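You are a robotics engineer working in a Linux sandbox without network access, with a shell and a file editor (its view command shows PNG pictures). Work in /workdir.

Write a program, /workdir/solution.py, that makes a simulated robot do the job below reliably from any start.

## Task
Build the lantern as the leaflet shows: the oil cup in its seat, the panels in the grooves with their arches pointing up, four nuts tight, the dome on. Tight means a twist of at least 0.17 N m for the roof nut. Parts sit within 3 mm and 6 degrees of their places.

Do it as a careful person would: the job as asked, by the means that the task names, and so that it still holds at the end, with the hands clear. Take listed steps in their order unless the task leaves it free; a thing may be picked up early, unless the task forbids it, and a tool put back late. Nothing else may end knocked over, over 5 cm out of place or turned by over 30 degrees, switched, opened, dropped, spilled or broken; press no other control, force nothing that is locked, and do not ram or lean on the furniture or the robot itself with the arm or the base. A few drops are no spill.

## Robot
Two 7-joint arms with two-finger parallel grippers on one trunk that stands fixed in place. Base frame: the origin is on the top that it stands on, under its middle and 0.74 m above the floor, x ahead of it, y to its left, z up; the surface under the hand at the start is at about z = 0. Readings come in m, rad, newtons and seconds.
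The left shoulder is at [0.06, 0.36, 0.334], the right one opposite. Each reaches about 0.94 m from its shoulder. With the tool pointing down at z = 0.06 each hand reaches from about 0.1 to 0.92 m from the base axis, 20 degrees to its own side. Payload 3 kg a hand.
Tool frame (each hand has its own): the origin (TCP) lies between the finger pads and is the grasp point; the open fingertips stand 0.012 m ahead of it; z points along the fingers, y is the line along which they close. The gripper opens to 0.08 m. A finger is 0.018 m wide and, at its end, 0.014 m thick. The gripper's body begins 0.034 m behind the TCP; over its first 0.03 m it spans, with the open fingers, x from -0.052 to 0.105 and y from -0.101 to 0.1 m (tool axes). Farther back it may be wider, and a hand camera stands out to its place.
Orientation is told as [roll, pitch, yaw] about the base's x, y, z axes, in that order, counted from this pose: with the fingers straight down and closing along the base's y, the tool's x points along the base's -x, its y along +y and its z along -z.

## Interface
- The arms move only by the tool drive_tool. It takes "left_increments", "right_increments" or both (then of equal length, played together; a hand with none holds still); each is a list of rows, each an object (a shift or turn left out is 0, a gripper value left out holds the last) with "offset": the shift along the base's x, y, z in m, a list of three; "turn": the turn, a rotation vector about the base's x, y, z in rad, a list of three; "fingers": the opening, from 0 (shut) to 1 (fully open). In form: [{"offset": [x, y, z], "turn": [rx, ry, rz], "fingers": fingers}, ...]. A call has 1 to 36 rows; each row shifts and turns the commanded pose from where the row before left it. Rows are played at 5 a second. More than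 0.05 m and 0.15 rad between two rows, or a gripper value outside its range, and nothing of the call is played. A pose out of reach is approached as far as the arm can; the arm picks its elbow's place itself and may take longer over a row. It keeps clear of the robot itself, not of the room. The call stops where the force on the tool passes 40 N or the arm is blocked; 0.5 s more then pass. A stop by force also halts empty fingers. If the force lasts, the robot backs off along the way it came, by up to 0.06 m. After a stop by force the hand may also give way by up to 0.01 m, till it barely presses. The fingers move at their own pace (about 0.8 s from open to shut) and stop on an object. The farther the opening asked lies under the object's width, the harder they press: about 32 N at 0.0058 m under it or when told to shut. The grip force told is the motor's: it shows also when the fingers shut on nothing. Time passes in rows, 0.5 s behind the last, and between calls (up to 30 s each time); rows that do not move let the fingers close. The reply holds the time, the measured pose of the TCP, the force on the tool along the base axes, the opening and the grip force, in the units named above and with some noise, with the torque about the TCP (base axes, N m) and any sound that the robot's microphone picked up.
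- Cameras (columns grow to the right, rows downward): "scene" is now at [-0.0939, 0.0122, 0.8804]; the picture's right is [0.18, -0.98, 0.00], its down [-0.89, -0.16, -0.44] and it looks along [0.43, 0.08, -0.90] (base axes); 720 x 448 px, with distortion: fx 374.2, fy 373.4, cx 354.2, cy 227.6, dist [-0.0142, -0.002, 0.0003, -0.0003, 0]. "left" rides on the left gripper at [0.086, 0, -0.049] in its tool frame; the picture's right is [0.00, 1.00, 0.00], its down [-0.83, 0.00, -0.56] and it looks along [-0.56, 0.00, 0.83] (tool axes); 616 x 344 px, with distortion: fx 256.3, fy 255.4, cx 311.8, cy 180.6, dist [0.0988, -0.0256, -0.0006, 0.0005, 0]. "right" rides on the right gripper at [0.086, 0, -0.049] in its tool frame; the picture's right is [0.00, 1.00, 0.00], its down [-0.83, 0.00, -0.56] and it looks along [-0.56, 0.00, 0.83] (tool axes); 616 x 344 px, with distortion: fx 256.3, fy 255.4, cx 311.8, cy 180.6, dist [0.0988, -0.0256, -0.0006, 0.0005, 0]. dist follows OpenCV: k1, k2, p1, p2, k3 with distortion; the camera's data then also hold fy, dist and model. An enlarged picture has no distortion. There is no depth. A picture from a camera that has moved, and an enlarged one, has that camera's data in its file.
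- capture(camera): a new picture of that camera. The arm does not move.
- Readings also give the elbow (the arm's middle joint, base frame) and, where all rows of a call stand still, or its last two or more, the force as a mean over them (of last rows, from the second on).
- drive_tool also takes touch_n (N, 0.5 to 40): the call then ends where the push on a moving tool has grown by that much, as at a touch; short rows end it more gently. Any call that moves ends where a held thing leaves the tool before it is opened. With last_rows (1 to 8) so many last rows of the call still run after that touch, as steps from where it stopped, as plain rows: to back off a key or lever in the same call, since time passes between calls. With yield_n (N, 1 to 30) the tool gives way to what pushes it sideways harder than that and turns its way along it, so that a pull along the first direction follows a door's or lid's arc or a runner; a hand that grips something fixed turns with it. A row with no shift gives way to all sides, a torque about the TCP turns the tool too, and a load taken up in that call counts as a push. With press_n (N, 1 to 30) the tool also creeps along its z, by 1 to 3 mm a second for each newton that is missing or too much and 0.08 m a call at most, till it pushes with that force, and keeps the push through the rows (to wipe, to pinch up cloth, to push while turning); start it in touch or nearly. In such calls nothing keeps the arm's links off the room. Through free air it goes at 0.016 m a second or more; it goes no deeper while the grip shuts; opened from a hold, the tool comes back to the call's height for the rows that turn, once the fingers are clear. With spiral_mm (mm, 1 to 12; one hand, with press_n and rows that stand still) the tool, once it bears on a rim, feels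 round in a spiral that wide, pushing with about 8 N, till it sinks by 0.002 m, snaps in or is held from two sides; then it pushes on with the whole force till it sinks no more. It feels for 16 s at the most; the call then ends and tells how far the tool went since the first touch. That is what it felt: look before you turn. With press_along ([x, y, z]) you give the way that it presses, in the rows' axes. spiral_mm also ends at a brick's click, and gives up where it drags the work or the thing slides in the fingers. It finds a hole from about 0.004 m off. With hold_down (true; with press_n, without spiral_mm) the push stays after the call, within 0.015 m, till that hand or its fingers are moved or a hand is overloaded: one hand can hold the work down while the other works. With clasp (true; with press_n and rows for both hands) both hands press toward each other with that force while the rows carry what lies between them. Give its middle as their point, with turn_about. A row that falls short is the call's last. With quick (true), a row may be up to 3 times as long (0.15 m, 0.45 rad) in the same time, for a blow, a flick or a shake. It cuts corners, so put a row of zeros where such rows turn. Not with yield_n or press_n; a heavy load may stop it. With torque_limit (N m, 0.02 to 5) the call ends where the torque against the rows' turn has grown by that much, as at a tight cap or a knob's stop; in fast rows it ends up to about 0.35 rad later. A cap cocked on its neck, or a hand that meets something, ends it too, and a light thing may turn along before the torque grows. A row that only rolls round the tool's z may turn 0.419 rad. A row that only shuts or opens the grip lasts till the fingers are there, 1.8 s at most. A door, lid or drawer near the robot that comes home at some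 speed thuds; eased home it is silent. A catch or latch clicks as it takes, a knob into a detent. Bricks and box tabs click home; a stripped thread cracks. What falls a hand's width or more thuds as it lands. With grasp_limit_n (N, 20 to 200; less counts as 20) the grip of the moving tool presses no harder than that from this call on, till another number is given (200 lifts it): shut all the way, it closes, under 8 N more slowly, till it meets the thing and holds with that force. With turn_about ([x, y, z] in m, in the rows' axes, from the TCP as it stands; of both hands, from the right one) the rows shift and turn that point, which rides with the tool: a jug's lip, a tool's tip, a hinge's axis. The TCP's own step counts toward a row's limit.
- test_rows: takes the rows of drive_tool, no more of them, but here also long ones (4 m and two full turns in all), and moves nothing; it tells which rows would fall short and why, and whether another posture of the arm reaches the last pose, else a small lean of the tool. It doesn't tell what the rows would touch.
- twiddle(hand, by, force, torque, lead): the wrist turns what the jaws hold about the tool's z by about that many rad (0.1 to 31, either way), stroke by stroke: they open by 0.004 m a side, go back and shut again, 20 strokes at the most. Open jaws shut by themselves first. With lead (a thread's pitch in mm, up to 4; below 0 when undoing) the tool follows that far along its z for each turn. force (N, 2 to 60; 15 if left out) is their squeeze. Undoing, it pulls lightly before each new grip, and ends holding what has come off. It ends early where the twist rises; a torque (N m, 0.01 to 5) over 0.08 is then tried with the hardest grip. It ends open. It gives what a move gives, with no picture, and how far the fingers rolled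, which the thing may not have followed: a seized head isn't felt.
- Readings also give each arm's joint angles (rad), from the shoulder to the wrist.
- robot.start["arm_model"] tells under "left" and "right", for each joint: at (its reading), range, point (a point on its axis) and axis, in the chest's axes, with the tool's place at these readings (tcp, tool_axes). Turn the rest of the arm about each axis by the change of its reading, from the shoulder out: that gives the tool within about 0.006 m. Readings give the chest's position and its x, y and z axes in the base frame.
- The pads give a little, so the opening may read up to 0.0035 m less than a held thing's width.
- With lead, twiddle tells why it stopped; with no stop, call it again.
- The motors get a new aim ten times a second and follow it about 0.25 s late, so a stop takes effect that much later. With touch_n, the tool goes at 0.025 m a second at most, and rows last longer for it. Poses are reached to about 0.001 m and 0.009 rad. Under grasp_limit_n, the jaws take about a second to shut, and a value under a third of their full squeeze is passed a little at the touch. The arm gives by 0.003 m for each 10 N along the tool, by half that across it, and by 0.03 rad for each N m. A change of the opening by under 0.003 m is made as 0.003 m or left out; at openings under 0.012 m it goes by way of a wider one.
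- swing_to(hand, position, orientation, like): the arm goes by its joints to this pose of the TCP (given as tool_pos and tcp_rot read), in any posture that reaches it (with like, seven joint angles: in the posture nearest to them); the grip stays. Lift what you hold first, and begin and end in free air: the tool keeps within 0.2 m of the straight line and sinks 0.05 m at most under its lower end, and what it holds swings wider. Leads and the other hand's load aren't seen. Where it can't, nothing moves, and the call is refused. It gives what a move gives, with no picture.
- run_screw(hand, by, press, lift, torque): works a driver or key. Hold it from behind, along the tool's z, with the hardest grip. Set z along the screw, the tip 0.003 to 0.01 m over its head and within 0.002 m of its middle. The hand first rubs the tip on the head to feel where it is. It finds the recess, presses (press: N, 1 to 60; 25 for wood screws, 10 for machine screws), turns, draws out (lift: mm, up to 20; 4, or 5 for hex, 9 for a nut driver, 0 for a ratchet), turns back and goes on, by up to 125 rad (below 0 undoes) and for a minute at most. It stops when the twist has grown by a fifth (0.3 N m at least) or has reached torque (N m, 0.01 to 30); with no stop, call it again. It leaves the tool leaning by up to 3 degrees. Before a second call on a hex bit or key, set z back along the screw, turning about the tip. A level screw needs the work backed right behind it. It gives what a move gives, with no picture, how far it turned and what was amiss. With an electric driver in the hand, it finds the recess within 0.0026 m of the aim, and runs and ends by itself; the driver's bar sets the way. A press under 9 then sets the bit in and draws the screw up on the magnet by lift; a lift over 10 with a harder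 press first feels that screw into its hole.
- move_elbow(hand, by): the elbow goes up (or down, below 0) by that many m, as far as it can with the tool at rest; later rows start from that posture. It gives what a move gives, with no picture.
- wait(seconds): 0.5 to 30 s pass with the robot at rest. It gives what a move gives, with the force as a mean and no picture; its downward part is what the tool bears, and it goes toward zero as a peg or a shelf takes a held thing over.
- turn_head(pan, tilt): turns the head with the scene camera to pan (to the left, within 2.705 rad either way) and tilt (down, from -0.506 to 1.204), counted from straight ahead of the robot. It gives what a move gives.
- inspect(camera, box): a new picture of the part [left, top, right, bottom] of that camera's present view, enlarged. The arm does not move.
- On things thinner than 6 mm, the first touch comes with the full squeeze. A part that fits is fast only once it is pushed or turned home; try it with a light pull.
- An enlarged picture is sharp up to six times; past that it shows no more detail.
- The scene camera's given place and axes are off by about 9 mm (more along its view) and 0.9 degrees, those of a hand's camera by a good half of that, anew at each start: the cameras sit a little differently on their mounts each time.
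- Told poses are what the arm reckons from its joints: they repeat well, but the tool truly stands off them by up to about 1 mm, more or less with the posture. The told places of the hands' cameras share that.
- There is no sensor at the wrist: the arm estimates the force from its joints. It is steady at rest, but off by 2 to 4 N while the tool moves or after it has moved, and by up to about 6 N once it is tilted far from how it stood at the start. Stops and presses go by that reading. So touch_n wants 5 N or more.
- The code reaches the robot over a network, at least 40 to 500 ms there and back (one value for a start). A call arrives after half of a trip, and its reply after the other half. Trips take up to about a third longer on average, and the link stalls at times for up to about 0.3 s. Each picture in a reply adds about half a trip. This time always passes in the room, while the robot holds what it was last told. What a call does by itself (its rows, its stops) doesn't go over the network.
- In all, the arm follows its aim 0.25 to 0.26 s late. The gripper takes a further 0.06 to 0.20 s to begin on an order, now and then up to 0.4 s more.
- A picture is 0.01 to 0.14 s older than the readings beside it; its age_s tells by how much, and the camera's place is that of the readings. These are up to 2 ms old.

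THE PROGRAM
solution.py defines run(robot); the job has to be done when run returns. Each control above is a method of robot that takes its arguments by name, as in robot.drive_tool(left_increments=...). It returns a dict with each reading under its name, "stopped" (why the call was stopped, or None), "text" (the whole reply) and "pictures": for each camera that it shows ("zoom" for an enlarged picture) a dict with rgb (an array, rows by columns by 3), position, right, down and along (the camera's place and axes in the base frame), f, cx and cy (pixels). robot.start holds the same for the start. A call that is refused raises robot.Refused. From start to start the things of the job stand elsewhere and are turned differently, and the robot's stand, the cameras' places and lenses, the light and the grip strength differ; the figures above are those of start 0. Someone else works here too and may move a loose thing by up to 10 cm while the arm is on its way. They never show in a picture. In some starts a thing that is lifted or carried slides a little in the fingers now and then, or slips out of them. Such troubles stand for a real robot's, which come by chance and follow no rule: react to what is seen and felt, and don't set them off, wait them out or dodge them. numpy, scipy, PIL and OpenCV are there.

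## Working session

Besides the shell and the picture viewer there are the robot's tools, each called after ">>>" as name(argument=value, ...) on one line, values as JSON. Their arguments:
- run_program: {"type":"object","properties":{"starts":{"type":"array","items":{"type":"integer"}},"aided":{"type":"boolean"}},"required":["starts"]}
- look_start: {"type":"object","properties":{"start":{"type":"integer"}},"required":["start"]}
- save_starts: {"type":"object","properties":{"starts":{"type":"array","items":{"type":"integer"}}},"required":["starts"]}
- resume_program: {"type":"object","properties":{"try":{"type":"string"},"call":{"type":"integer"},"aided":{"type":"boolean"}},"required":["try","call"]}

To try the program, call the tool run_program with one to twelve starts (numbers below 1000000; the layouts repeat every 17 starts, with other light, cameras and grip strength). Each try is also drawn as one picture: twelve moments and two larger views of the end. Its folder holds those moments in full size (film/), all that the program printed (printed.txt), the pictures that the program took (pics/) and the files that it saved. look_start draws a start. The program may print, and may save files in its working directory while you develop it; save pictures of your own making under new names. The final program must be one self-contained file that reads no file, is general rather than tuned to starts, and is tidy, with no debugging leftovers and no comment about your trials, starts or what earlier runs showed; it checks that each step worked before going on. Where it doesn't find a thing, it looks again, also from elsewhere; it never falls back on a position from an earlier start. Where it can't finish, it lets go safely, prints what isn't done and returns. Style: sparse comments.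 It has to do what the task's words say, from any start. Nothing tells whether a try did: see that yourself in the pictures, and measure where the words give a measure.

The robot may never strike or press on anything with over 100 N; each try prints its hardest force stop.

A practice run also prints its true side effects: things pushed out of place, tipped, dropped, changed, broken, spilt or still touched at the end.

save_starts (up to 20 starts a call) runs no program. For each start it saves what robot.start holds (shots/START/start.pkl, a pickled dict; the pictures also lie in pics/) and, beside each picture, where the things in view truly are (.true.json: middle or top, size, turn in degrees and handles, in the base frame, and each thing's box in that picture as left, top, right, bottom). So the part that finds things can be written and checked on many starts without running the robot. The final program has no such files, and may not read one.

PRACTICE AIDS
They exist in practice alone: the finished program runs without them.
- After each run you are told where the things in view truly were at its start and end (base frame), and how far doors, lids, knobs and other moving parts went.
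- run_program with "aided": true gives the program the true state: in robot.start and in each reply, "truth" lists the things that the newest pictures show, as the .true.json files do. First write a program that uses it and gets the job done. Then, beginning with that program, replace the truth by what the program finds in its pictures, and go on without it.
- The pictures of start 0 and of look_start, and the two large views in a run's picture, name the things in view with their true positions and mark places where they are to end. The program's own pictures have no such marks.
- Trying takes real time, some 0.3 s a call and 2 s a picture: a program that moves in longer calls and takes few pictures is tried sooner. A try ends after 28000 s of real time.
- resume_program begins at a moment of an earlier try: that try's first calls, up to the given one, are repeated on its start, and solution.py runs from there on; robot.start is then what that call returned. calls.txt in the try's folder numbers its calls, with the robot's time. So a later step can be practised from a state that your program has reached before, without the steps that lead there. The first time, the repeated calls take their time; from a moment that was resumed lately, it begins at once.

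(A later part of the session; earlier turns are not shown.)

```bash
cd /workdir && cat src/e_cell.py
```

```text
# ---------------------------------------------------------------- the room

class Cell:
    """The robot, the room round it and the parts on the table."""

    def __init__(self, robot):
        self.robot, self.readings = robot, dict(robot.start)
        self.arms = [Arm(name, self) for name in ('left', 'right')]
        self.columns = [(shift(*arm.chain.points[1, :2]), box) for arm in self.arms
                        for box in ((0.1, 0.09, 0.08, 0, 0.15), (0.08, 0.08, 0.08, 0, 0.3))]
        self.fixtures, self.leaflet = [], []
        self.grid = np.stack(np.meshgrid(np.arange(0, 1.1, 0.005), np.arange(-1.2, 1.2, 0.005), 0), -1)[:, :, 0]
        self.bare = np.zeros(self.grid.shape[:2], bool)
        self.things, self.missing = [], []

    def call(self, name, **arguments):
        try:
            reply = getattr(self.robot, name)(**arguments)
        except self.robot.Refused as refusal:
            raise Trouble(f'{name} was refused: {refusal}')
        self.readings.update(reply)
        return reply

    def other(self, arm):
        return self.arms[arm is self.arms[0]]

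    def standing(self):
        """All parts whose place is known and that are not in a hand."""
        return [member for thing in self.things if thing.holder is None and thing not in self.missing
                for member in thing.family()]

    def known(self):
        return self.standing() + [thing for arm in self.arms for thing in arm.load]

    def boxes(self, spare=()):
        return self.fixtures + [(thing.pose, box) for thing in self.standing() if thing not in spare
                                for box in thing.shape.bulk]

    def survey(self, things):
        """Raises both arms, calibrates their cameras, maps the room and finds the things."""
        self.things, self.missing = list(things), list(things)
        lift = [{'offset': [-0.01, 0, 0.04]}] * 3
        self.call('drive_tool', left_increments=lift, right_increments=lift)
        for arm in self.arms:
            arm.swing(REST)
        for arm in self.arms:
            arm.calibrate()
        for roll in (0, -np.pi / 2):
            for arm in self.arms:
                arm.park(roll)
                view = arm.look()
                pixels = view.project(self.grid)
                seen = view.shows(pixels) & (norm(self.grid - view.pose[:3, 3], axis=2) < 1.25)
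                columns, rows = pixels[seen].round().astype(int).T
                if not roll:
                    x, y, _ = self.grid[seen].T
                    arm.wood = view.wood = np.median(view.tints()[rows, columns][(x < 0.45) & (abs(y) < 0.45)], 0)
                self.bare[seen] |= grow(grow(np.logical_or(*view.masks()), -2), 2)[rows, columns]
                self.scan(arm, view)
        self.map_room()
        self.find()

    def map_room(self):
        """Puts walls at the table's far and left edges, and the leaflet where the table is covered."""
        _, labels, stats, _ = cv2.connectedComponentsWithStats(grow(self.bare, -4).astype(np.uint8))
        table = grow(labels == 1 + np.argmax(stats[1:, 4]), 4)
        xs, ys = self.grid[0, :, 0], self.grid[:, 0, 1]
        self.far, (self.right, self.left) = xs[table.sum(0) > 40].max(), ys[table.sum(1) > 40][[0, -1]]
        self.fixtures = [(shift(self.far + 0.995), (1, 3, 0, -1, 3)), (shift(y=self.left + 1), (3, 1, 0, -1, 3)),
                         (shift(-0.02), (0.07, 0.05, 0.05, 0, 0.9)), (shift(0.02), (0.07, 0.04, 0.02, 0, 0.2))]
        x, y = self.grid[..., 0], self.grid[..., 1]
        covered = ~table & (x > 0.3) & (x < self.far - 0.02) & (y > self.right + 0.02) & (y < self.left - 0.03)
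        count, labels, stats, _ = cv2.connectedComponentsWithStats(grow(covered, -5).astype(np.uint8))
        if count > 1:
            covered &= grow(labels == 1 + np.argmax(stats[1:, 4]), 10)
            rows = np.flatnonzero(covered.sum(1) > 3)
            front = np.c_[xs[covered[rows].argmax(1)], ys[rows]]
            near = front[front[:, 1] > front[-1, 1] - 0.3].astype(np.float32)
            dx, dy, x0, y0 = cv2.fitLine(near, cv2.DIST_L1, 0, 1e-3, 1e-3).ravel()
            corner = shift(x0 + (front[-1, 1] - y0) * dx / dy, front[-1, 1]) @ spin(z=-np.arctan(dx / dy))
            self.leaflet = [Thing('leaflet', corner)]
            self.fixtures += [(corner @ shift(0.097, -0.22), (0.102 - 0.024 * k, 0.228, 0, 0, 0.068 * (k + 1)))
                              for k in range(4)]

    def scan(self, arm, view):
        """Looks closely at each blob of the view that no known part explains."""
        for bounds, middle, area in list(view.blobs(self.known())):
            spot = view.ground(middle, 0.015)
            if not self.missing or not view.shows(bounds, 1).all() or spot[0] < 0 or norm(spot - view.pose[:3, 3]) > 1.1:
                continue
            corners = np.stack(np.meshgrid(*bounds.T), -1).reshape(-1, 2)
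            close = arm.look(view.ground(corners, 0.015), 0.025)
            aim = close.project(spot)
            for _ in range(3):
                blobs = [blob for blob in close.blobs(self.known()) if close.shows(blob[0], 1).all()]
                found = blobs and self.missing and close.identify(
                    min(blobs, key=lambda blob: norm(blob[1] - aim))[1], self.missing, self.known())
                if not found:
                    break
                thing, pose = found
                thing.move(pose)
                self.missing.remove(thing)

    def find(self):
        """Looks from above, all round, for the things that are missing."""
        for roll in (-np.pi, -np.pi / 2, 0, np.pi / 2, -2.4, -0.8):
            for arm in self.arms:
                if self.missing:
                    self.other(arm).park()
                    arm.park(roll)
                    self.scan(arm, arm.look())
```

```bash
cd /workdir && cat src/f_job.py
```

```text
# ---------------------------------------------------------------- the job

HOVER = 0.135
# In mm: the part's width between the pads, the opening to come with, the TCP's height over its foot,
# and how far over its seat it can first touch.
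GRIPS = {'base': (29.4, 44, 26, 0), 'cup': (39.5, 60, 25, 5), 'post': (14, 28, 91, 11), 'panel': (2, 20, 83, 92),
         'roof': (54, 74, 19.5, 12), 'nut': (25, 40, 16.5, 9), 'dome': (15, 36, 66, 8)}
POST_SEATS = [turn @ shift(-41 * MM, -41 * MM, 2 * MM) for turn in turns(4)]
STROKE = 45 * DEG


def top_grasps(thing):
    """Tool poses in the part's frame, each with a cost."""
    yaws = turns({'post': 4, 'panel': 2}.get(thing.kind, 24))
    tilts = {'post': (0, -20, 20, 35), 'panel': (0, -12, 12)}.get(thing.kind, (0,))
    height = GRIPS[thing.kind][2] * MM
    return [(yaw @ shift(z=height - 1e-4 * abs(tilt)) @ spin(y=tilt * DEG) @ FINGERS_DOWN, abs(tilt) / 25)
            for yaw in yaws for tilt in tilts]


def side_grasps(leans):
    """Grasps of a lying nut from above its tip, with the tool this far from the nut's axis."""
    return [(shift(z=14.5 * MM) @ spin(y=-lean * DEG) @ roll @ FINGERS_DOWN @ shift(z=-6 * MM), 0.)
            for lean in leans for roll in turns(2)]


def descents(goals, sweep=0.):
    """Key poses of the way down to each goal, from the goal up."""
    goals = np.array(goals)
    twists = [goals @ spin(z=angle) for angle in (-sweep, sweep) if sweep]
    return np.stack(twists + [shift(z=HOVER * part) @ goals for part in (0, 0.25, 0.6, 1)], 1)


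def upright(thing):
    return thing.pose[2, 2] > 0.95


class Job:
    def __init__(self, robot):
        self.cell = Cell(robot)
        self.base, self.cup, self.roof, self.dome = (Thing(kind) for kind in ('base', 'cup', 'roof', 'dome'))
        self.racks = [Thing('post rack'), Thing('panel rack')]
        self.posts, self.panels = (list(rack.load) for rack in self.racks)
        self.nuts = [Thing('nut') for _ in range(4)]
        self.corners = {}

    # Planning

    def placings(self, arm, thing, grasps, seats, sweep=0.):
        """Cost and hovering posture for each grasp at each seat."""
        goals = np.array([seat @ grasp for grasp in grasps for seat, _ in seats])
        _, first, index = np.unique(goals.reshape(-1, 16).round(4) + 0., axis=0, return_index=True, return_inverse=True)
        costs, postures = arm.rate(descents(goals[first], sweep), GRIPS[thing.kind][1] * MM, [thing])
        costs = costs[index.ravel()]
        outward = goals[:, :2, 3] - self.base.pose[:2, 3]
        costs += 0.2 * (norm(outward, axis=1) < 0.08) * (1 - np.sum(goals[:, :2, 0] * outward / 0.06, 1))
        return (costs.reshape(len(grasps), -1) + [cost for _, cost in seats],
                postures[index.ravel()].reshape(len(grasps), -1, 7))

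    def choose(self, thing, grasps, seats, sweep=0.):
        """The cheapest way to take a thing to one of the seats: cost, arm, grasp, hovering posture."""
        best = (np.inf,)
        for arm in self.cell.arms:
            picks = descents([thing.pose @ grasp for grasp, _ in grasps])
            costs, postures = arm.rate(picks, GRIPS[thing.kind][1] * MM, [thing])
            costs += [cost for _, cost in grasps]
            costs += 0.2 * (np.abs(arm.joints - REST)[:6].max() < 0.1)
            fair = [k for k in np.argsort(costs) if costs[k] < min(best[0], costs.min() + 2)]
            if fair:
                costs = costs[fair] + self.placings(arm, thing, [grasps[k][0] for k in fair], seats, sweep)[0].min(1)
                if costs.min() < best[0]:
                    k = fair[costs.argmin()]
                    best = costs.min(), arm, grasps[k][0], postures[k]
        return best

    def free_spots(self, thing, count):
        """Roomy places on the table that both arms reach, each with a cost."""
        cell = self.cell
        spots = np.stack(np.meshgrid(np.arange(0.22, cell.far - 0.12, 0.02), np.arange(-0.44, 0.45, 0.02), 0), -1)
        spots = spots.reshape(-1, 3)
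        boxes = cell.boxes(thing.family())
        room = distance(spots, boxes) - norm(thing.shape.bulk[0, :2])
        tall = distance(spots + [0, 0, 0.09], [box for box in boxes if box[1][4] > 0.06])
        feet = distance(spots, cell.columns)
        costs = (20 * np.maximum(0.06 - room, 0) + 8 * np.maximum(0.17 - tall, 0) + 8 * np.maximum(0.25 - feet, 0)
                 + norm(spots[:, :2] - [0.38, 0], axis=1) + 0.5 * norm(spots[:, :2] - thing.pose[:2, 3], axis=1))
        costs[(room < 0.012) | (spots[:, 1] < cell.right + 0.1)] = np.inf
        chosen = []
        while len(chosen) < count and np.isfinite(costs.min()):
            chosen.append((shift(*spots[costs.argmin()]), costs.min()))
            costs[norm(spots - chosen[-1][0][:3, 3], axis=1) < 0.07] = np.inf
        if not chosen:
            raise Trouble('there is no free place on the table')
        return chosen

    # Looking

    def locate(self, arm, view, thing, spread):
        """Measures a thing that stands on the table, and looks for it anew if it has gone."""
        before, known = thing.pose, self.cell.known()
        spins = not (upright(thing) and thing.kind in ('cup', 'dome', 'nut'))
        axes = shift(*cloud([thing]).mean(0))
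        thing.move(shift(z=next(rest for rest, _ in RESTS[thing.kind] if abs(rest[2, 2] - before[2, 2]) < 0.1)[2, 3]
                         - before[2, 3]) @ before)
        support = view.fit(thing, axes, [spread, spread, 0.001, 0, 0, spins * spread * 12], known)
        shown = view.outline(thing.family()) & ~view.outline(view.fingers + arm.load)
        if support < 0.42 or not shown.any() or view.masks()[1][shown].mean() > 0.3:
            thing.move(before)
            self.cell.missing.append(thing)
            self.cell.scan(arm, arm.look())
            raise Trouble(f'the {thing.kind} is not where it was')

    def refine(self, view, thing):
        """Measures a part within the play that its holder leaves it."""
        play = {'post': [0.001, 0.001, 0.0003, 0.015, 0.015, 0.1], 'panel': [0.002, 0.001, 0.0003, 0.04, 0.005, 0.02],
                'roof': [0.0015, 0.0015, 0.001, 0.005, 0.005, 0.02]}.get(thing.kind, [0.002, 0.002, 0.002, 0.02, 0.02, 0])
        return view.fit(thing, thing.pose, play, self.cell.known(), whole=False)

    def check_hold(self, arm, thing):
        if arm.opening < 0.6 * GRIPS[thing.kind][0] * MM:
            raise Trouble(f'the {thing.kind} is not in the fingers')

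    def measure_held(self, arm, view, thing, slide):
        """Measures how a part lies between the pads. A slender one shows too little to tell a sideways slide."""
        self.check_hold(arm, thing)
        before, slender = thing.pose, thing.kind in ('post', 'panel')
        spread = [0.0002 if slender else slide, 0.0006, slide, 0.008, 15 * slide, 0.01 * slender]
        if view.fit(thing, arm.pose, spread, self.cell.known()) < 0.35:
            thing.move(before)
            raise Trouble(f'the {thing.kind} cannot be made out in the fingers')

    # Handling

    def fetch(self, thing, arm, grasp, posture):
        cell, opening = self.cell, GRIPS[thing.kind][1] * MM
        cell.other(arm).park()
        arm.travel(posture)
        root = thing.holder or thing
        planned = thing.pose
        self.locate(arm, arm.look(cloud(root.family()), 0.02), root, 0.014)
        if norm(gap(planned, thing.pose)[0]) > 0.01:
            raise Trouble(f'the {thing.kind} stands off the place that was planned for')
        over = cloud([thing])[:, 2].max() - (thing.pose @ grasp)[2, 3] + 0.022
        arm.go(shift(z=over) @ thing.pose @ grasp, opening=opening)
        view = arm.look(cloud([thing]))
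        if root is thing:
            self.locate(arm, view, thing, 0.004)
        elif self.refine(view, thing) < 0.35:
            raise Trouble(f'the {thing.kind} is not in its place in the {root.kind}')
        goal = thing.pose @ grasp
        arm.go(shift(z=over - 0.008) @ goal)
        if arm.go(goal, step=0.005, touch=7) and gap(goal, arm.pose)[0][2] > 0.002:
            raise Trouble(f'the hand met something on its way down to the {thing.kind}')
        arm.grip(0)
        if abs(arm.opening - GRIPS[thing.kind][0] * MM) > min(0.003, 0.7 * GRIPS[thing.kind][0] * MM):
            arm.grip(opening)
            raise Trouble(f'the fingers did not close well on the {thing.kind}')
        place = inv(arm.pose) @ thing.pose
        askew = gap(inv(grasp), place)
        thing.attach(arm, shift(askew[0][0], 0, askew[0][2]) @ inv(grasp))
        arm.rise(0.02, step=0.005)
        arm.rise(HOVER - 0.02, step=0.03)
        self.measure_held(arm, arm.look(cloud([thing]), 0.015), thing, 0.006)

    def carry(self, arm, thing, seats, sweep=0.):
        """Brings the held thing over the best of the seats and tells which that is."""
        costs, postures = self.placings(arm, thing, [inv(thing.place)], seats, sweep)
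        if not np.isfinite(costs.min()):
            raise Trouble(f'the {thing.kind} cannot be brought to its place as it is held')
        arm.travel(postures[0, costs.argmin()])
        self.check_hold(arm, thing)
        return int(costs.argmin())

    def release(self, arm, thing, holder=None, pose=None):
        pose = thing.pose if pose is None else pose
        arm.grip(GRIPS[thing.kind][1] * MM)
        thing.attach(holder, pose if holder is None else inv(holder.pose) @ pose)
        arm.rise(0.03, step=0.01)
        arm.rise(0.07)

    def set_down(self, arm, thing, seats):
        """Puts the held thing on the table."""
        seat = seats[self.carry(arm, thing, seats)][0]
        arm.go(shift(z=0.015) @ seat @ inv(thing.place))
        self.measure_held(arm, arm.look(cloud([thing]), 0.015), thing, 0.006)
        arm.go(shift(z=0.006) @ seat @ inv(thing.place))
        arm.rise(-0.009, step=0.0015, touch=5)
        rest = max((rest for rest, _ in RESTS[thing.kind]), key=lambda rest: -abs(rest[2, 2] - seat[2, 2]))
        axis = 0 if rest[2, 2] > 0.5 else 2
        pose = shift(*thing.pose[:2, 3]) @ spin(z=heading(thing.pose[:3, axis])) @ shift(-rest[0, 3]) @ rest
        self.release(arm, thing, pose=pose)
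        self.locate(arm, arm.look(cloud([thing]), 0.02), thing, 0.008)

    def holder_of(self, thing):
        return thing.holder if thing.holder in self.cell.arms else None

    def shift_to(self, thing, grasps, seats):
        """Moves a thing to one of these places on the table; False if no arm can."""
        if not self.holder_of(thing):
            cost, *way = self.choose(thing, grasps, seats)
            if not np.isfinite(cost):
                return False
            self.fetch(thing, *way)
        self.set_down(thing.holder, thing, seats)
        return True

    def make_room(self, thing):
        """Moves a thing to a roomier place."""
        lying = not upright(thing)
        grasps = side_grasps((93, 78, 108, 63)) if lying else top_grasps(thing)
        seats = [(spot @ yaw @ (LYING_NUT if lying else SAME), cost)
                 for spot, cost in self.free_spots(thing, 4) for yaw in turns(12)]
        if not self.shift_to(thing, grasps, seats):
            raise Trouble(f'no hand can get at the {thing.kind}')

    def stand_up(self, nut):
        seats = [(spot @ yaw @ shift(z=8.6 * MM * np.sin(lean * DEG)) @ spin(y=lean * DEG), cost + lean / 20)
                 for spot, cost in self.free_spots(nut, 3) for yaw in turns(12) for lean in (8, 16)]
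        if not self.shift_to(nut, side_grasps((43, 60)), seats):
            self.make_room(nut)

    def seat(self, thing, place):
        """Where a part belongs, going by the posts that guide it."""
        pose = self.base.pose @ place
        if thing.kind == 'panel':
            first, second = self.guides(thing, place)
            a, b = apply(first.pose, MM * np.array([5, 0, 103])), apply(second.pose, MM * np.array([0, 5, 103]))
            yaw = heading((b - a) * np.sign((b - a) @ pose[:3, 0]))
            return shift(*(a + b)[:2] / 2, pose[2, 3]) @ spin(z=yaw)
        if thing.kind in ('roof', 'nut'):
            pose[:2, 3] = np.mean([apply(post.pose, np.array([0, 0, 0.115])) for post in self.guides(thing, place)], 0)[:2]
        return pose

    def guides(self, thing, place):
        if thing.kind == 'panel':
            side = int(round(heading(place[:2, 3]) / (90 * DEG))) + 1
            return [self.corners[side % 4], self.corners[(side + 1) % 4]]
        if thing.kind == 'nut':
            return [min(self.corners.values(), key=lambda post: norm((post.place - place)[:2, 3]))]
        return {'roof': list(self.corners.values()), 'dome': [self.roof]}.get(thing.kind, [])

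    def sight(self, arm, thing, place, height):
        """Measures the held part and its seat in one picture, the part being this far over the seat."""
        seat, entry = self.seat(thing, place), GRIPS[thing.kind][3] * MM
        if height > entry + 0.02:
            view = arm.look(cloud(self.base.family() + [thing]))
            self.locate(arm, view, self.base, 0.012)
            return
        points = cloud([thing])
        points = np.vstack([points[points[:, 2] < points[:, 2].min() + 0.05], seat[:3, 3] + [0, 0, entry]])
        view = arm.look(points, 0.025)
        self.measure_held(arm, view, thing, 0.005)
        view.fit(self.base, seat, [0.002, 0.002, 0.001, 0, 0, 0.005], self.cell.known())
        if thing.kind != 'roof':
            for guide in self.guides(thing, place):
                self.refine(view, guide)

    def insert(self, arm, thing, place):
        """Lowers the held part into its seat; a nut comes to rest on its stud."""
        entry = GRIPS[thing.kind][3] * MM
        depth = 0.007 * (thing.kind == 'nut')

        def aim(height):
            return shift(z=height) @ self.seat(thing, place) @ inv(thing.place) @ shift(aside * MM)

        self.sight(arm, thing, place, HOVER)
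        for aside in (0, 0, 2, -2, 4, -4):
            arm.go(aim(entry + 0.012), step=0.03)
            self.sight(arm, thing, place, entry + 0.012)
            for height in (0.008, 0.005, 0.002):
                arm.go(aim(entry + height))
            if entry > 0.03 and not arm.go(aim(entry - 0.008), step=0.002, touch=6):
                arm.go(aim(0.006), step=0.005, touch=8)
            if entry < 0.03 or gap(aim(0), arm.pose)[0][2] < 0.01:
                arm.go(aim(depth - 0.004), step=0.002, touch=6)
            left = gap(aim(depth), arm.pose)[0][2]
            print(thing.kind, 'left', round(left / MM, 1), (gap(aim(0), arm.pose)[0] / MM).round(1), arm.reading('contact_force'))
            if left < min(0.45 * entry, 0.005):
                return
            arm.rise(entry + 0.012 - left - depth, step=0.01)
        raise Trouble(f'the {thing.kind} does not go into its place')

    def tighten(self, arm, nut):
        arm.go(arm.pose @ spin(z=-STROKE))
        for _ in range(6):
            reply = self.cell.call('twiddle', hand=arm.name, by=31, lead=1., torque=0.22)
            print(reply['text'])
            if 'twist' in reply['text']:
                break

    def mount(self, thing, places):
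        """One go at bringing a part to one of these places on the base; tells which, once it sits there."""
        sweep = STROKE * (thing.kind == 'nut')
        seats = [(self.base.pose @ place, 0.) for place in places]
        if thing.kind == 'nut' and not upright(thing):
            return self.stand_up(thing)
        if not self.holder_of(thing):
            cost, *way = self.choose(thing, top_grasps(thing), seats, sweep)
            if not np.isfinite(cost):
                if thing.holder:
                    raise Trouble(f'no hand can bring the {thing.kind} to its place')
                return self.make_room(thing)
            self.fetch(thing, *way)
        arm = thing.holder
        place = places[self.carry(arm, thing, seats, sweep)]
        self.insert(arm, thing, place)
        if thing.kind == 'nut':
            self.tighten(arm, thing)
        self.release(arm, thing, self.base, self.base.pose @ place)
        view = arm.look(cloud(self.base.family()))
        self.locate(arm, view, self.base, 0.004)
        if self.refine(view, thing) < 0.3:
            print(f'the {thing.kind} is not seen in its place')
        return place

    def persist(self, action, *arguments):
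        """Repeats an action until it gives a result, putting things right after each trouble."""
        for _ in range(8):
            try:
                result = action(*arguments)
                if result is not None:
                    return result
            except Trouble as trouble:
                print('trouble:', trouble)
                self.recover()
        raise Trouble('it failed too often')

    def recover(self):
        cell = self.cell
        for arm in cell.arms:
            for thing in list(arm.load):
                if arm.opening < 0.6 * GRIPS[thing.kind][0] * MM:
                    thing.attach(None, thing.pose)
                    cell.things += [thing] * (thing not in cell.things)
                    cell.missing.append(thing)
            if arm.pose[2, 3] < 0.2:
                arm.rise(min(0.1, 0.22 - arm.pose[2, 3]), step=0.02)
        cell.find()
        if cell.missing:
            raise Trouble('cannot find: ' + ', '.join(thing.kind for thing in cell.missing))

    def site_cost(self, site):
        """How hard the worst of the places on a base at this site is to work at."""
        work = [(self.posts[0], POST_SEATS, 0), (self.panels[0], self.panel_seats(range(4))[::2], 0),
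                (self.nuts[0], [seat @ shift(z=0.106) for seat in POST_SEATS], STROKE)]
        worst = 0.
        for thing, places, sweep in work:
            grasps = [grasp for grasp, cost in top_grasps(thing) if not cost][::3 if sweep else 1]
            seats = [(site @ place, 0.) for place in places]
            arms = self.cell.arms if sweep else [min(self.cell.arms, key=lambda arm: norm(thing.pose[:3, 3] - arm.chain.points[1]))]
            worst = max(worst, np.min([self.placings(arm, thing, grasps, seats, sweep)[0].min(0) for arm in arms], 0).max())
        return worst

    def site_base(self):
        """Leaves the base where it is if there is room to work there, else moves it."""
        cost = self.site_cost(self.base.pose)
        print('site cost', cost)
        if cost < 1.2 and not self.holder_of(self.base):
            return True
        sites = [(spot @ spin(z=heading(self.base.pose[:3, 0])), extra) for spot, extra in self.free_spots(self.base, 4)]
        sites = [(site, extra + self.site_cost(site)) for site, extra in sites]
        if not self.shift_to(self.base, top_grasps(self.base), sites) and not np.isfinite(cost):
            raise Trouble('there is no place to build at')
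        return True

    @staticmethod
    def panel_seats(sides):
        return [turns(4)[side] @ shift(0, -41 * MM, 13 * MM) @ flip for side in sides for flip in turns(2)]

    def build(self):
        cell = self.cell
        cell.survey([self.base, self.cup, self.roof, self.dome, *self.racks, *self.nuts])
        if cell.missing:
            raise Trouble('cannot find: ' + ', '.join(thing.kind for thing in cell.missing))
        self.persist(self.site_base)
        self.persist(self.mount, self.cup, [shift(z=13 * MM) @ yaw for yaw in turns(24)])
        for post in self.posts:
            place = self.persist(self.mount, post, [POST_SEATS[k] for k in range(4) if k not in self.corners])
            self.corners[next(k for k in range(4) if POST_SEATS[k] is place)] = post
        places = self.panel_seats(range(4))
        for panel in self.panels:
            taken = self.persist(self.mount, panel, places)
            places = [place for place in places if norm((place - taken)[:2, 3]) > 0.01]
        self.persist(self.mount, self.roof, [shift(z=105 * MM) @ yaw for yaw in turns(4)])
        places = [seat @ shift(z=106 * MM) @ yaw for seat in POST_SEATS for yaw in turns(24)]
        for nut in self.nuts:
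            taken = self.persist(self.mount, nut, places)
            places = [place for place in places if norm((place - taken)[:2, 3]) > 0.01]
        self.persist(self.mount, self.dome, [shift(z=115 * MM) @ yaw for yaw in turns(24)])
        for arm in cell.arms:
            arm.park()


def run(robot):
    job = Job(robot)
    try:
        job.build()
    except Trouble as trouble:
        print('not finished:', trouble)
```

```bash
cd /workdir && cat dev/debug.py dev/lib.py dev/p1.py show.py v.sh; ls runs; ls runs/017_start5 | head -30; nproc
```

```text
# ---- development hooks
import pickle as _pk, time as _time, traceback as _tb, builtins as _bi
np.set_printoptions(precision=2,suppress=True,linewidth=170)
_L={'n':0,'calls':0,'views':[],'cell':None,'quiet':0}
_KIND={'lantern base':'base','oil cup':'cup','lantern roof':'roof','lantern dome':'dome','roof nut':'nut','grooved post':'post','pierced panel':'panel','post rack':'post rack','panel rack':'panel rack'}
_MID={'base':9,'cup':13,'roof':9,'dome':39,'nut':16.7,'post':57.5,'panel':45.5,'post rack':8.5,'panel rack':11}
_f=open('log.txt','w'); _v=open('verbose.txt','w')
def _log(*a):
    c=_L['cell']; _bi.print('[%d %.0fs]'%(_L['calls'],c.readings['t'] if c else 0),*a,file=_f,flush=True)
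def print(*a):
    _log('##',*a)
    if any(w in str(a[0]) for w in ('trouble','not ','done')): _bi.print('[%d]'%_L['calls'],*a)
_call=Cell.call
def call(self,name,**k):
    _L['cell']=self
    try: r=_call(self,name,**k)
    except Trouble:
        _log('REFUSED',name,{a:np.round(b,3).tolist() if a in('position','orientation','like') else b for a,b in k.items()},[a.joints for a in self.arms]); raise
    _L['calls']+=1
    if name!='inspect':
        kk={a:(('%d rows sum %s %s %s'%(len(b),np.sum([x.get('offset',[0,0,0]) for x in b],0)*1000,np.sum([x.get('turn',[0,0,0]) for x in b],0)/DEG,[x['fingers'] for x in b if 'fingers' in x])) if 'increments' in a else (np.round(b,3).tolist() if isinstance(b,list) else b)) for a,b in k.items()}
        _bi.print('[%d]'%_L['calls'],name,kk,'\n   ',r['text'].replace('\n',' | '),file=_v,flush=True)
    if r.get('stopped') and 'as much as was asked' not in r['stopped']: _log('STOP',name,r['stopped'])
    if r.get('heard'): _log('HEARD',name,r['heard'])
    if name=='inspect': _L['pic']=r['pictures']['zoom']; _L['truth']=r.get('truth',[])
    return r
Cell.call=call
def _state(c):
    return [(t.kind,t.pose,getattr(t.holder,'kind',getattr(t.holder,'name',None))) for t in c.known()]
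_look=Arm.look
def look(self,*a,**k):
    v=_look(self,*a,**k); v.id=_L['calls']; v.truth=_L['truth']; v.fits=[]
    p=dict(_L['pic']); p['rgb']=cv2.imencode('.png',p['rgb'])[1]
    _pk.dump(dict(id=v.id,pic=p,mount=self.mount,wood=self.wood,tool=self.pose,opening=self.opening,truth=v.truth,state=_state(self.cell),arm=self.name),_L['out']); _L['out'].flush()
    return v
Arm.look=look
def _err(t,truth):
    c=apply(t.pose,np.array([0,0,_MID[t.kind]*MM])); L=[u for u in truth if _KIND.get(u['name'])==t.kind]
    if not L: return ''
    u=min(L,key=lambda u:norm(c-u['centre'])); per={'base':90,'roof':90,'post':360,'panel':180,'post rack':180,'panel rack':180}.get(t.kind)
    y=(heading(t.pose[:3,0])/DEG-u['yaw']+per/2)%per-per/2 if per else 0
    return 'err %s %.1f tilt %.1f/%s'%(((c-u['centre'])/MM).round(1),y,np.arccos(np.clip(t.pose[2,2],-1,1))/DEG,u['tilt'])
_fit=View.fit
def fit(self,thing,axes,spread,others=(),whole=True):
    b=thing.pose; s=_fit(self,thing,axes,spread,others,whole)
    if not _L['quiet']:
        w,r=gap(b,thing.pose); held=thing.holder in _L['cell'].arms
        _log('  fit v%d'%self.id,thing.kind+'*'*held,'%.2f'%s,'mv',(w/MM).round(1),(r/DEG).round(1),_err(thing,self.truth))
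        _pk.dump(dict(fit=self.id,kind=thing.kind,dots=self.project(self.contour(thing.family() if whole else [thing],[o for o in others if o not in (thing.family() if whole else [thing])])[0])),_L['out'])
    return s
View.fit=fit
_ident=View.identify
def identify(self,*a):
    _L['quiet']=1; r=_ident(self,*a); _L['quiet']=0
    s=' '.join('%s %.2f'%(f[1].kind,f[3]) for f in sorted(self.found,key=lambda f:-f[0])[:4])
    if r: b=r[0].pose; r[0].move(r[1]); s+=' at %s '%r[1][:3,3]+_err(r[0],self.truth); r[0].move(b)
    _log('  identify v%d'%self.id,s); return r
View.identify=identify
def _wrap(cls,name,show=None):
    f=getattr(cls,name)
    def g(self,*a,**k):
        if not show: _log(name,*[getattr(x,'kind',getattr(x,'name','')) for x in a])
        t=_time.process_time(); r=f(self,*a,**k)
        if show: _log(name,show(self,a,r),'cpu %.1f'%(_time.process_time()-t))
        return r
    setattr(cls,name,g)
for n in('fetch','insert','set_down','release','recover','make_room','stand_up'): _wrap(Job,n)
_wrap(Job,'choose',lambda s,a,r:(a[0].kind,round(r[0],2))+((r[1].name,r[3].round(2),'tilt %.0f'%(np.arccos(-(a[0].pose@r[2])[2,2].clip(-1,1))/DEG)) if len(r)>1 else ()))
_wrap(Cell,'map_room',lambda s,a,r:(round(s.far,3),round(s.left,3),round(s.right,3),[(t.pose[:2,3].round(3),round(heading(t.pose[:3,0])/DEG)) for t in s.leaflet]))
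_wrap(Arm,'calibrate',lambda s,a,r:np.r_[s.mount[:3,3],gap(SAME,s.mount)[1]]*1000)
_run=run
def run(robot):
    _L['out']=open('views.pkl','wb')
    try: _run(robot)
    except Exception: _bi.print(_tb.format_exc())
    _log('END cpu',_time.process_time()); _L['out'].close()
import glob,pickle,sys,time
for f in sorted(glob.glob('/workdir/src/*.py')): exec(compile(open(f).read(),f,'exec'))
np.set_printoptions(precision=2,suppress=True,linewidth=170)
def paint(v,P,k=2,col=(255,0,0),im=None,gamma=.75):
    if im is None: im=cv2.resize((255*(v.rgb/255)**gamma).astype(np.uint8),None,fx=k,fy=k,interpolation=cv2.INTER_CUBIC)
    for u in v.project(P):
        if np.all(np.abs(u)<5000): cv2.circle(im,tuple(((u+.5)*k*16-8).astype(int)),12,col,-1,cv2.LINE_AA,4)
    return im
def sheet(ims,cols,f='/workdir/v/a.png'):
    h=max(i.shape[0] for i in ims); w=max(i.shape[1] for i in ims)
    ims=[np.pad(i,((0,h-i.shape[0]),(0,w-i.shape[1]),(0,0))) for i in ims]; ims+=[ims[0]*0]*(-len(ims)%cols)
    cv2.imwrite(f,np.vstack([np.hstack(ims[i:i+cols]) for i in range(0,len(ims),cols)])[...,::-1])
def six(M): return np.r_[M[:3,3],Rotation.from_matrix(M[:3,:3]).as_rotvec()]
def M6(x): return shift(*x[:3])@spin(*x[3:])
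def tool_of(pic): 
    T=np.eye(4); T[:3,3],T[:3,:3]=pic['pose']; return T
KIND={'lantern base':'base','oil cup':'cup','lantern roof':'roof','lantern dome':'dome','roof nut':'nut','grooved post':'post','pierced panel':'panel','post rack':'post rack','panel rack':'panel rack'}
def true_things(truth):
    out=[]; by={}
    for t in truth: by.setdefault(t['name'],[]).append(t)
    for n,L in by.items():
        k=KIND.get(n)
        if k in('post','panel'):
            if len(L)==4: out.append(Thing(k+' rack',shift(*np.mean([t['centre'] for t in L],0)[:2])@spin(z=L[0]['yaw']*DEG)))
        elif k and 'rack' not in k:
            for t in L:
                T=shift(*t['centre'][:2])@spin(z=t['yaw']*DEG)
                out.append(Thing(k,T@shift(-.0167,0,.0132)@spin(y=93*DEG) if k=='nut' else T))
    return out
def all_truth(V):
    out=[]
    for pic in V.values():
        for t in pic['truth']:
            if not any(u['name']==t['name'] and norm(np.subtract(u['centre'],t['centre']))<.01 for u in out): out.append(t)
    return out
def finger_mount(pic):
    T=tool_of(pic); mount=SAME
    for it in range(3):
        v=View(pic,mount); P,W=v.dots(apply(T,np.vstack([PAD_EDGES,PAD_EDGES*[1,-1,1]])),500)
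        mv,sup=v.align(P,W,frame(T[:3,3],v.pose[:3,:3].T),np.array([.01,.01,.018,.03,.03,.03])/(1+it)); mount=mount@inv(v.pose)@inv(mv)@v.pose
    return mount
def wood_of(v):
    g=np.stack(np.meshgrid(np.arange(.2,.5,.005),np.arange(-.4,.45,.005),0),-1).reshape(-1,3); u=v.project(g); u=u[v.shows(u)].astype(int)
    return np.median(v.tints()[u[:,1],u[:,0]],0)
exec(open('/workdir/dev/lib.py').read())
import json
class R:
    class Refused(Exception): pass
def truth_of(s):
    out=[]
    for f in glob.glob(f'/workdir/shots/{s}/pics/*.true.json'):
        d=json.load(open(f)); d=d if isinstance(d,list) else d['things']
        for t in d:
            if not any(u['name']==t['name'] and norm(np.subtract(u['centre'],t['centre']))<.01 for u in out): out.append(t)
    return out
if __name__=='__main__':
    r=R(); r.start=pickle.load(open('shots/5/start.pkl','rb'))
    job=Job(r); c=job.cell
    c.fixtures=[(shift(0.745 + 0.995), (1, 3, 0, -1, 3)), (shift(y=0.62 + 1), (3, 1, 0, -1, 3)),(shift(-0.02), (0.07, 0.05, 0.05, 0, 0.9)), (shift(0.02), (0.07, 0.04, 0.02, 0, 0.2))]
    job.base.move(shift(.38,-.11)); c.things=[job.base]
    arm=c.arms[1]
    g=top_grasps(job.posts[0]); goals=[job.base.pose@s@g[0][0] for s in POST_SEATS]
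    paths=descents(goals); print(arm.rate(paths,.028))
    ch=arm.chain
    j,ok=ch.solve(ch.guesses(paths[:,0]),paths[:,0],20); print(j,ok)
    print((arm.room(j,c.boxes(),REST)*1000).round().astype(int))
    print((arm.room(REST[None],c.boxes(),REST)*1000).round().astype(int))
    job.base.move(shift(.38,-.11)); job.racks[0].move(shift(.2,.21)@spin(z=-119*DEG)); job.racks[1].move(shift(.53,.14)@spin(z=-74*DEG)); c.things=[job.base,*job.racks]
    site=job.base.pose
    for thing,places,sweep in [(job.posts[0], POST_SEATS, 0), (job.panels[0], job.panel_seats(range(4))[::2], 0),(job.nuts[0], [seat @ shift(z=0.106) for seat in POST_SEATS], STROKE)]:
        grasps = [grasp for grasp, cost in top_grasps(thing) if not cost][::3 if sweep else 1]
        for arm in c.arms:
            t=time.time(); print(thing.kind,arm.name,job.placings(arm,thing,grasps,[(site@p,0.) for p in places],sweep)[0].T,time.time()-t)
    print('----')
    arm=c.arms[0]; ch=arm.chain
    print(ch.tool(REST))
    goal=site@POST_SEATS[0]@top_grasps(job.posts[0])[0][0]; print(goal)
    G=np.array([goal]*12)
    j,ok=ch.solve(ch.guesses(G),G,20); rm=arm.room(j,c.boxes(),REST)
    print(np.c_[j,ok,rm.min(1),rm.argmin(1)])
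    print('====')
    b=ch.balls(j[0]); print(np.c_[b,ch.radii,distance(b,c.boxes())])
    o=c.arms[1].chain; print(o.balls(REST)); print(o.tool(REST))
import sys,pickle,cv2,numpy as np
run=sys.argv[1]; ids=[int(a) for a in sys.argv[3:]]; cols=int(sys.argv[2]); f=open(run+'/views.pkl','rb'); ims={}; k=3/cols if cols<3 else 1
C=[(255,0,0),(0,255,0),(0,255,255),(255,0,255)]; n={}
while 1:
    try: e=pickle.load(f)
    except Exception: break
    if e.get('id') in ids:
        im=cv2.imdecode(e['pic']['rgb'],1); im=cv2.resize((255*(im/255)**.85).astype(np.uint8),None,fx=k,fy=k,interpolation=cv2.INTER_CUBIC); cv2.putText(im,str(e['id']),(3,14),0,.5,(255,255,0)); ims[e['id']]=im; n[e['id']]=0
    if e.get('fit') in ims:
        for u in e['dots']: cv2.circle(ims[e['fit']],tuple(((u+.5)*k*16-8).astype(int)),11,C[n[e['fit']]%4],-1,cv2.LINE_AA,4)
        n[e['fit']]+=1
L=[ims[i] for i in ids if i in ims]; L+=[L[0]*0]*(-len(L)%cols)
cv2.imwrite('v/a.png',np.vstack([np.hstack(L[i:i+cols]) for i in range(0,len(L),cols)])[...,::-1])
#!/bin/sh
# v.sh run from to : compact replies
python3 - "$@" <<'P'
import sys,re
r,a,b=sys.argv[1],int(sys.argv[2]),int(sys.argv[3]); L=open(r+'/verbose.txt').read().split('\n')
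for h,t in zip(L[::2],L[1::2]):
    n=int(h[1:h.index(']')])
    if a<=n<=b:
        arm='left' if 'left' in h else 'right'; o='right' if arm=='left' else 'left'
        parts=[p for p in t.strip().split(' | ') if not p.startswith((o+'_','chest','head','t:')) and 'elbow:' not in p and not p.startswith('truth')]
        print(h[:230]); print('    ',' | '.join(parts).replace(arm+'_','')[:900])
P
002_start2
003_start2
004_start2
005_start2
006_start1
006_start14
006_start16
006_start6
006_start8
007_start2
008_start2
009_start18
009_start2
009_start31
009_start42
010_start2
010_start23
010_start35
010_start48
011_start5
012_start5
013_start5
014_start5
015_start5
016_start5
017_start5
018_start5
019_start5
020_start5
calls.txt
film
film.png
log.txt
pics
printed.txt
solution.py
verbose.txt
views.pkl
2
```

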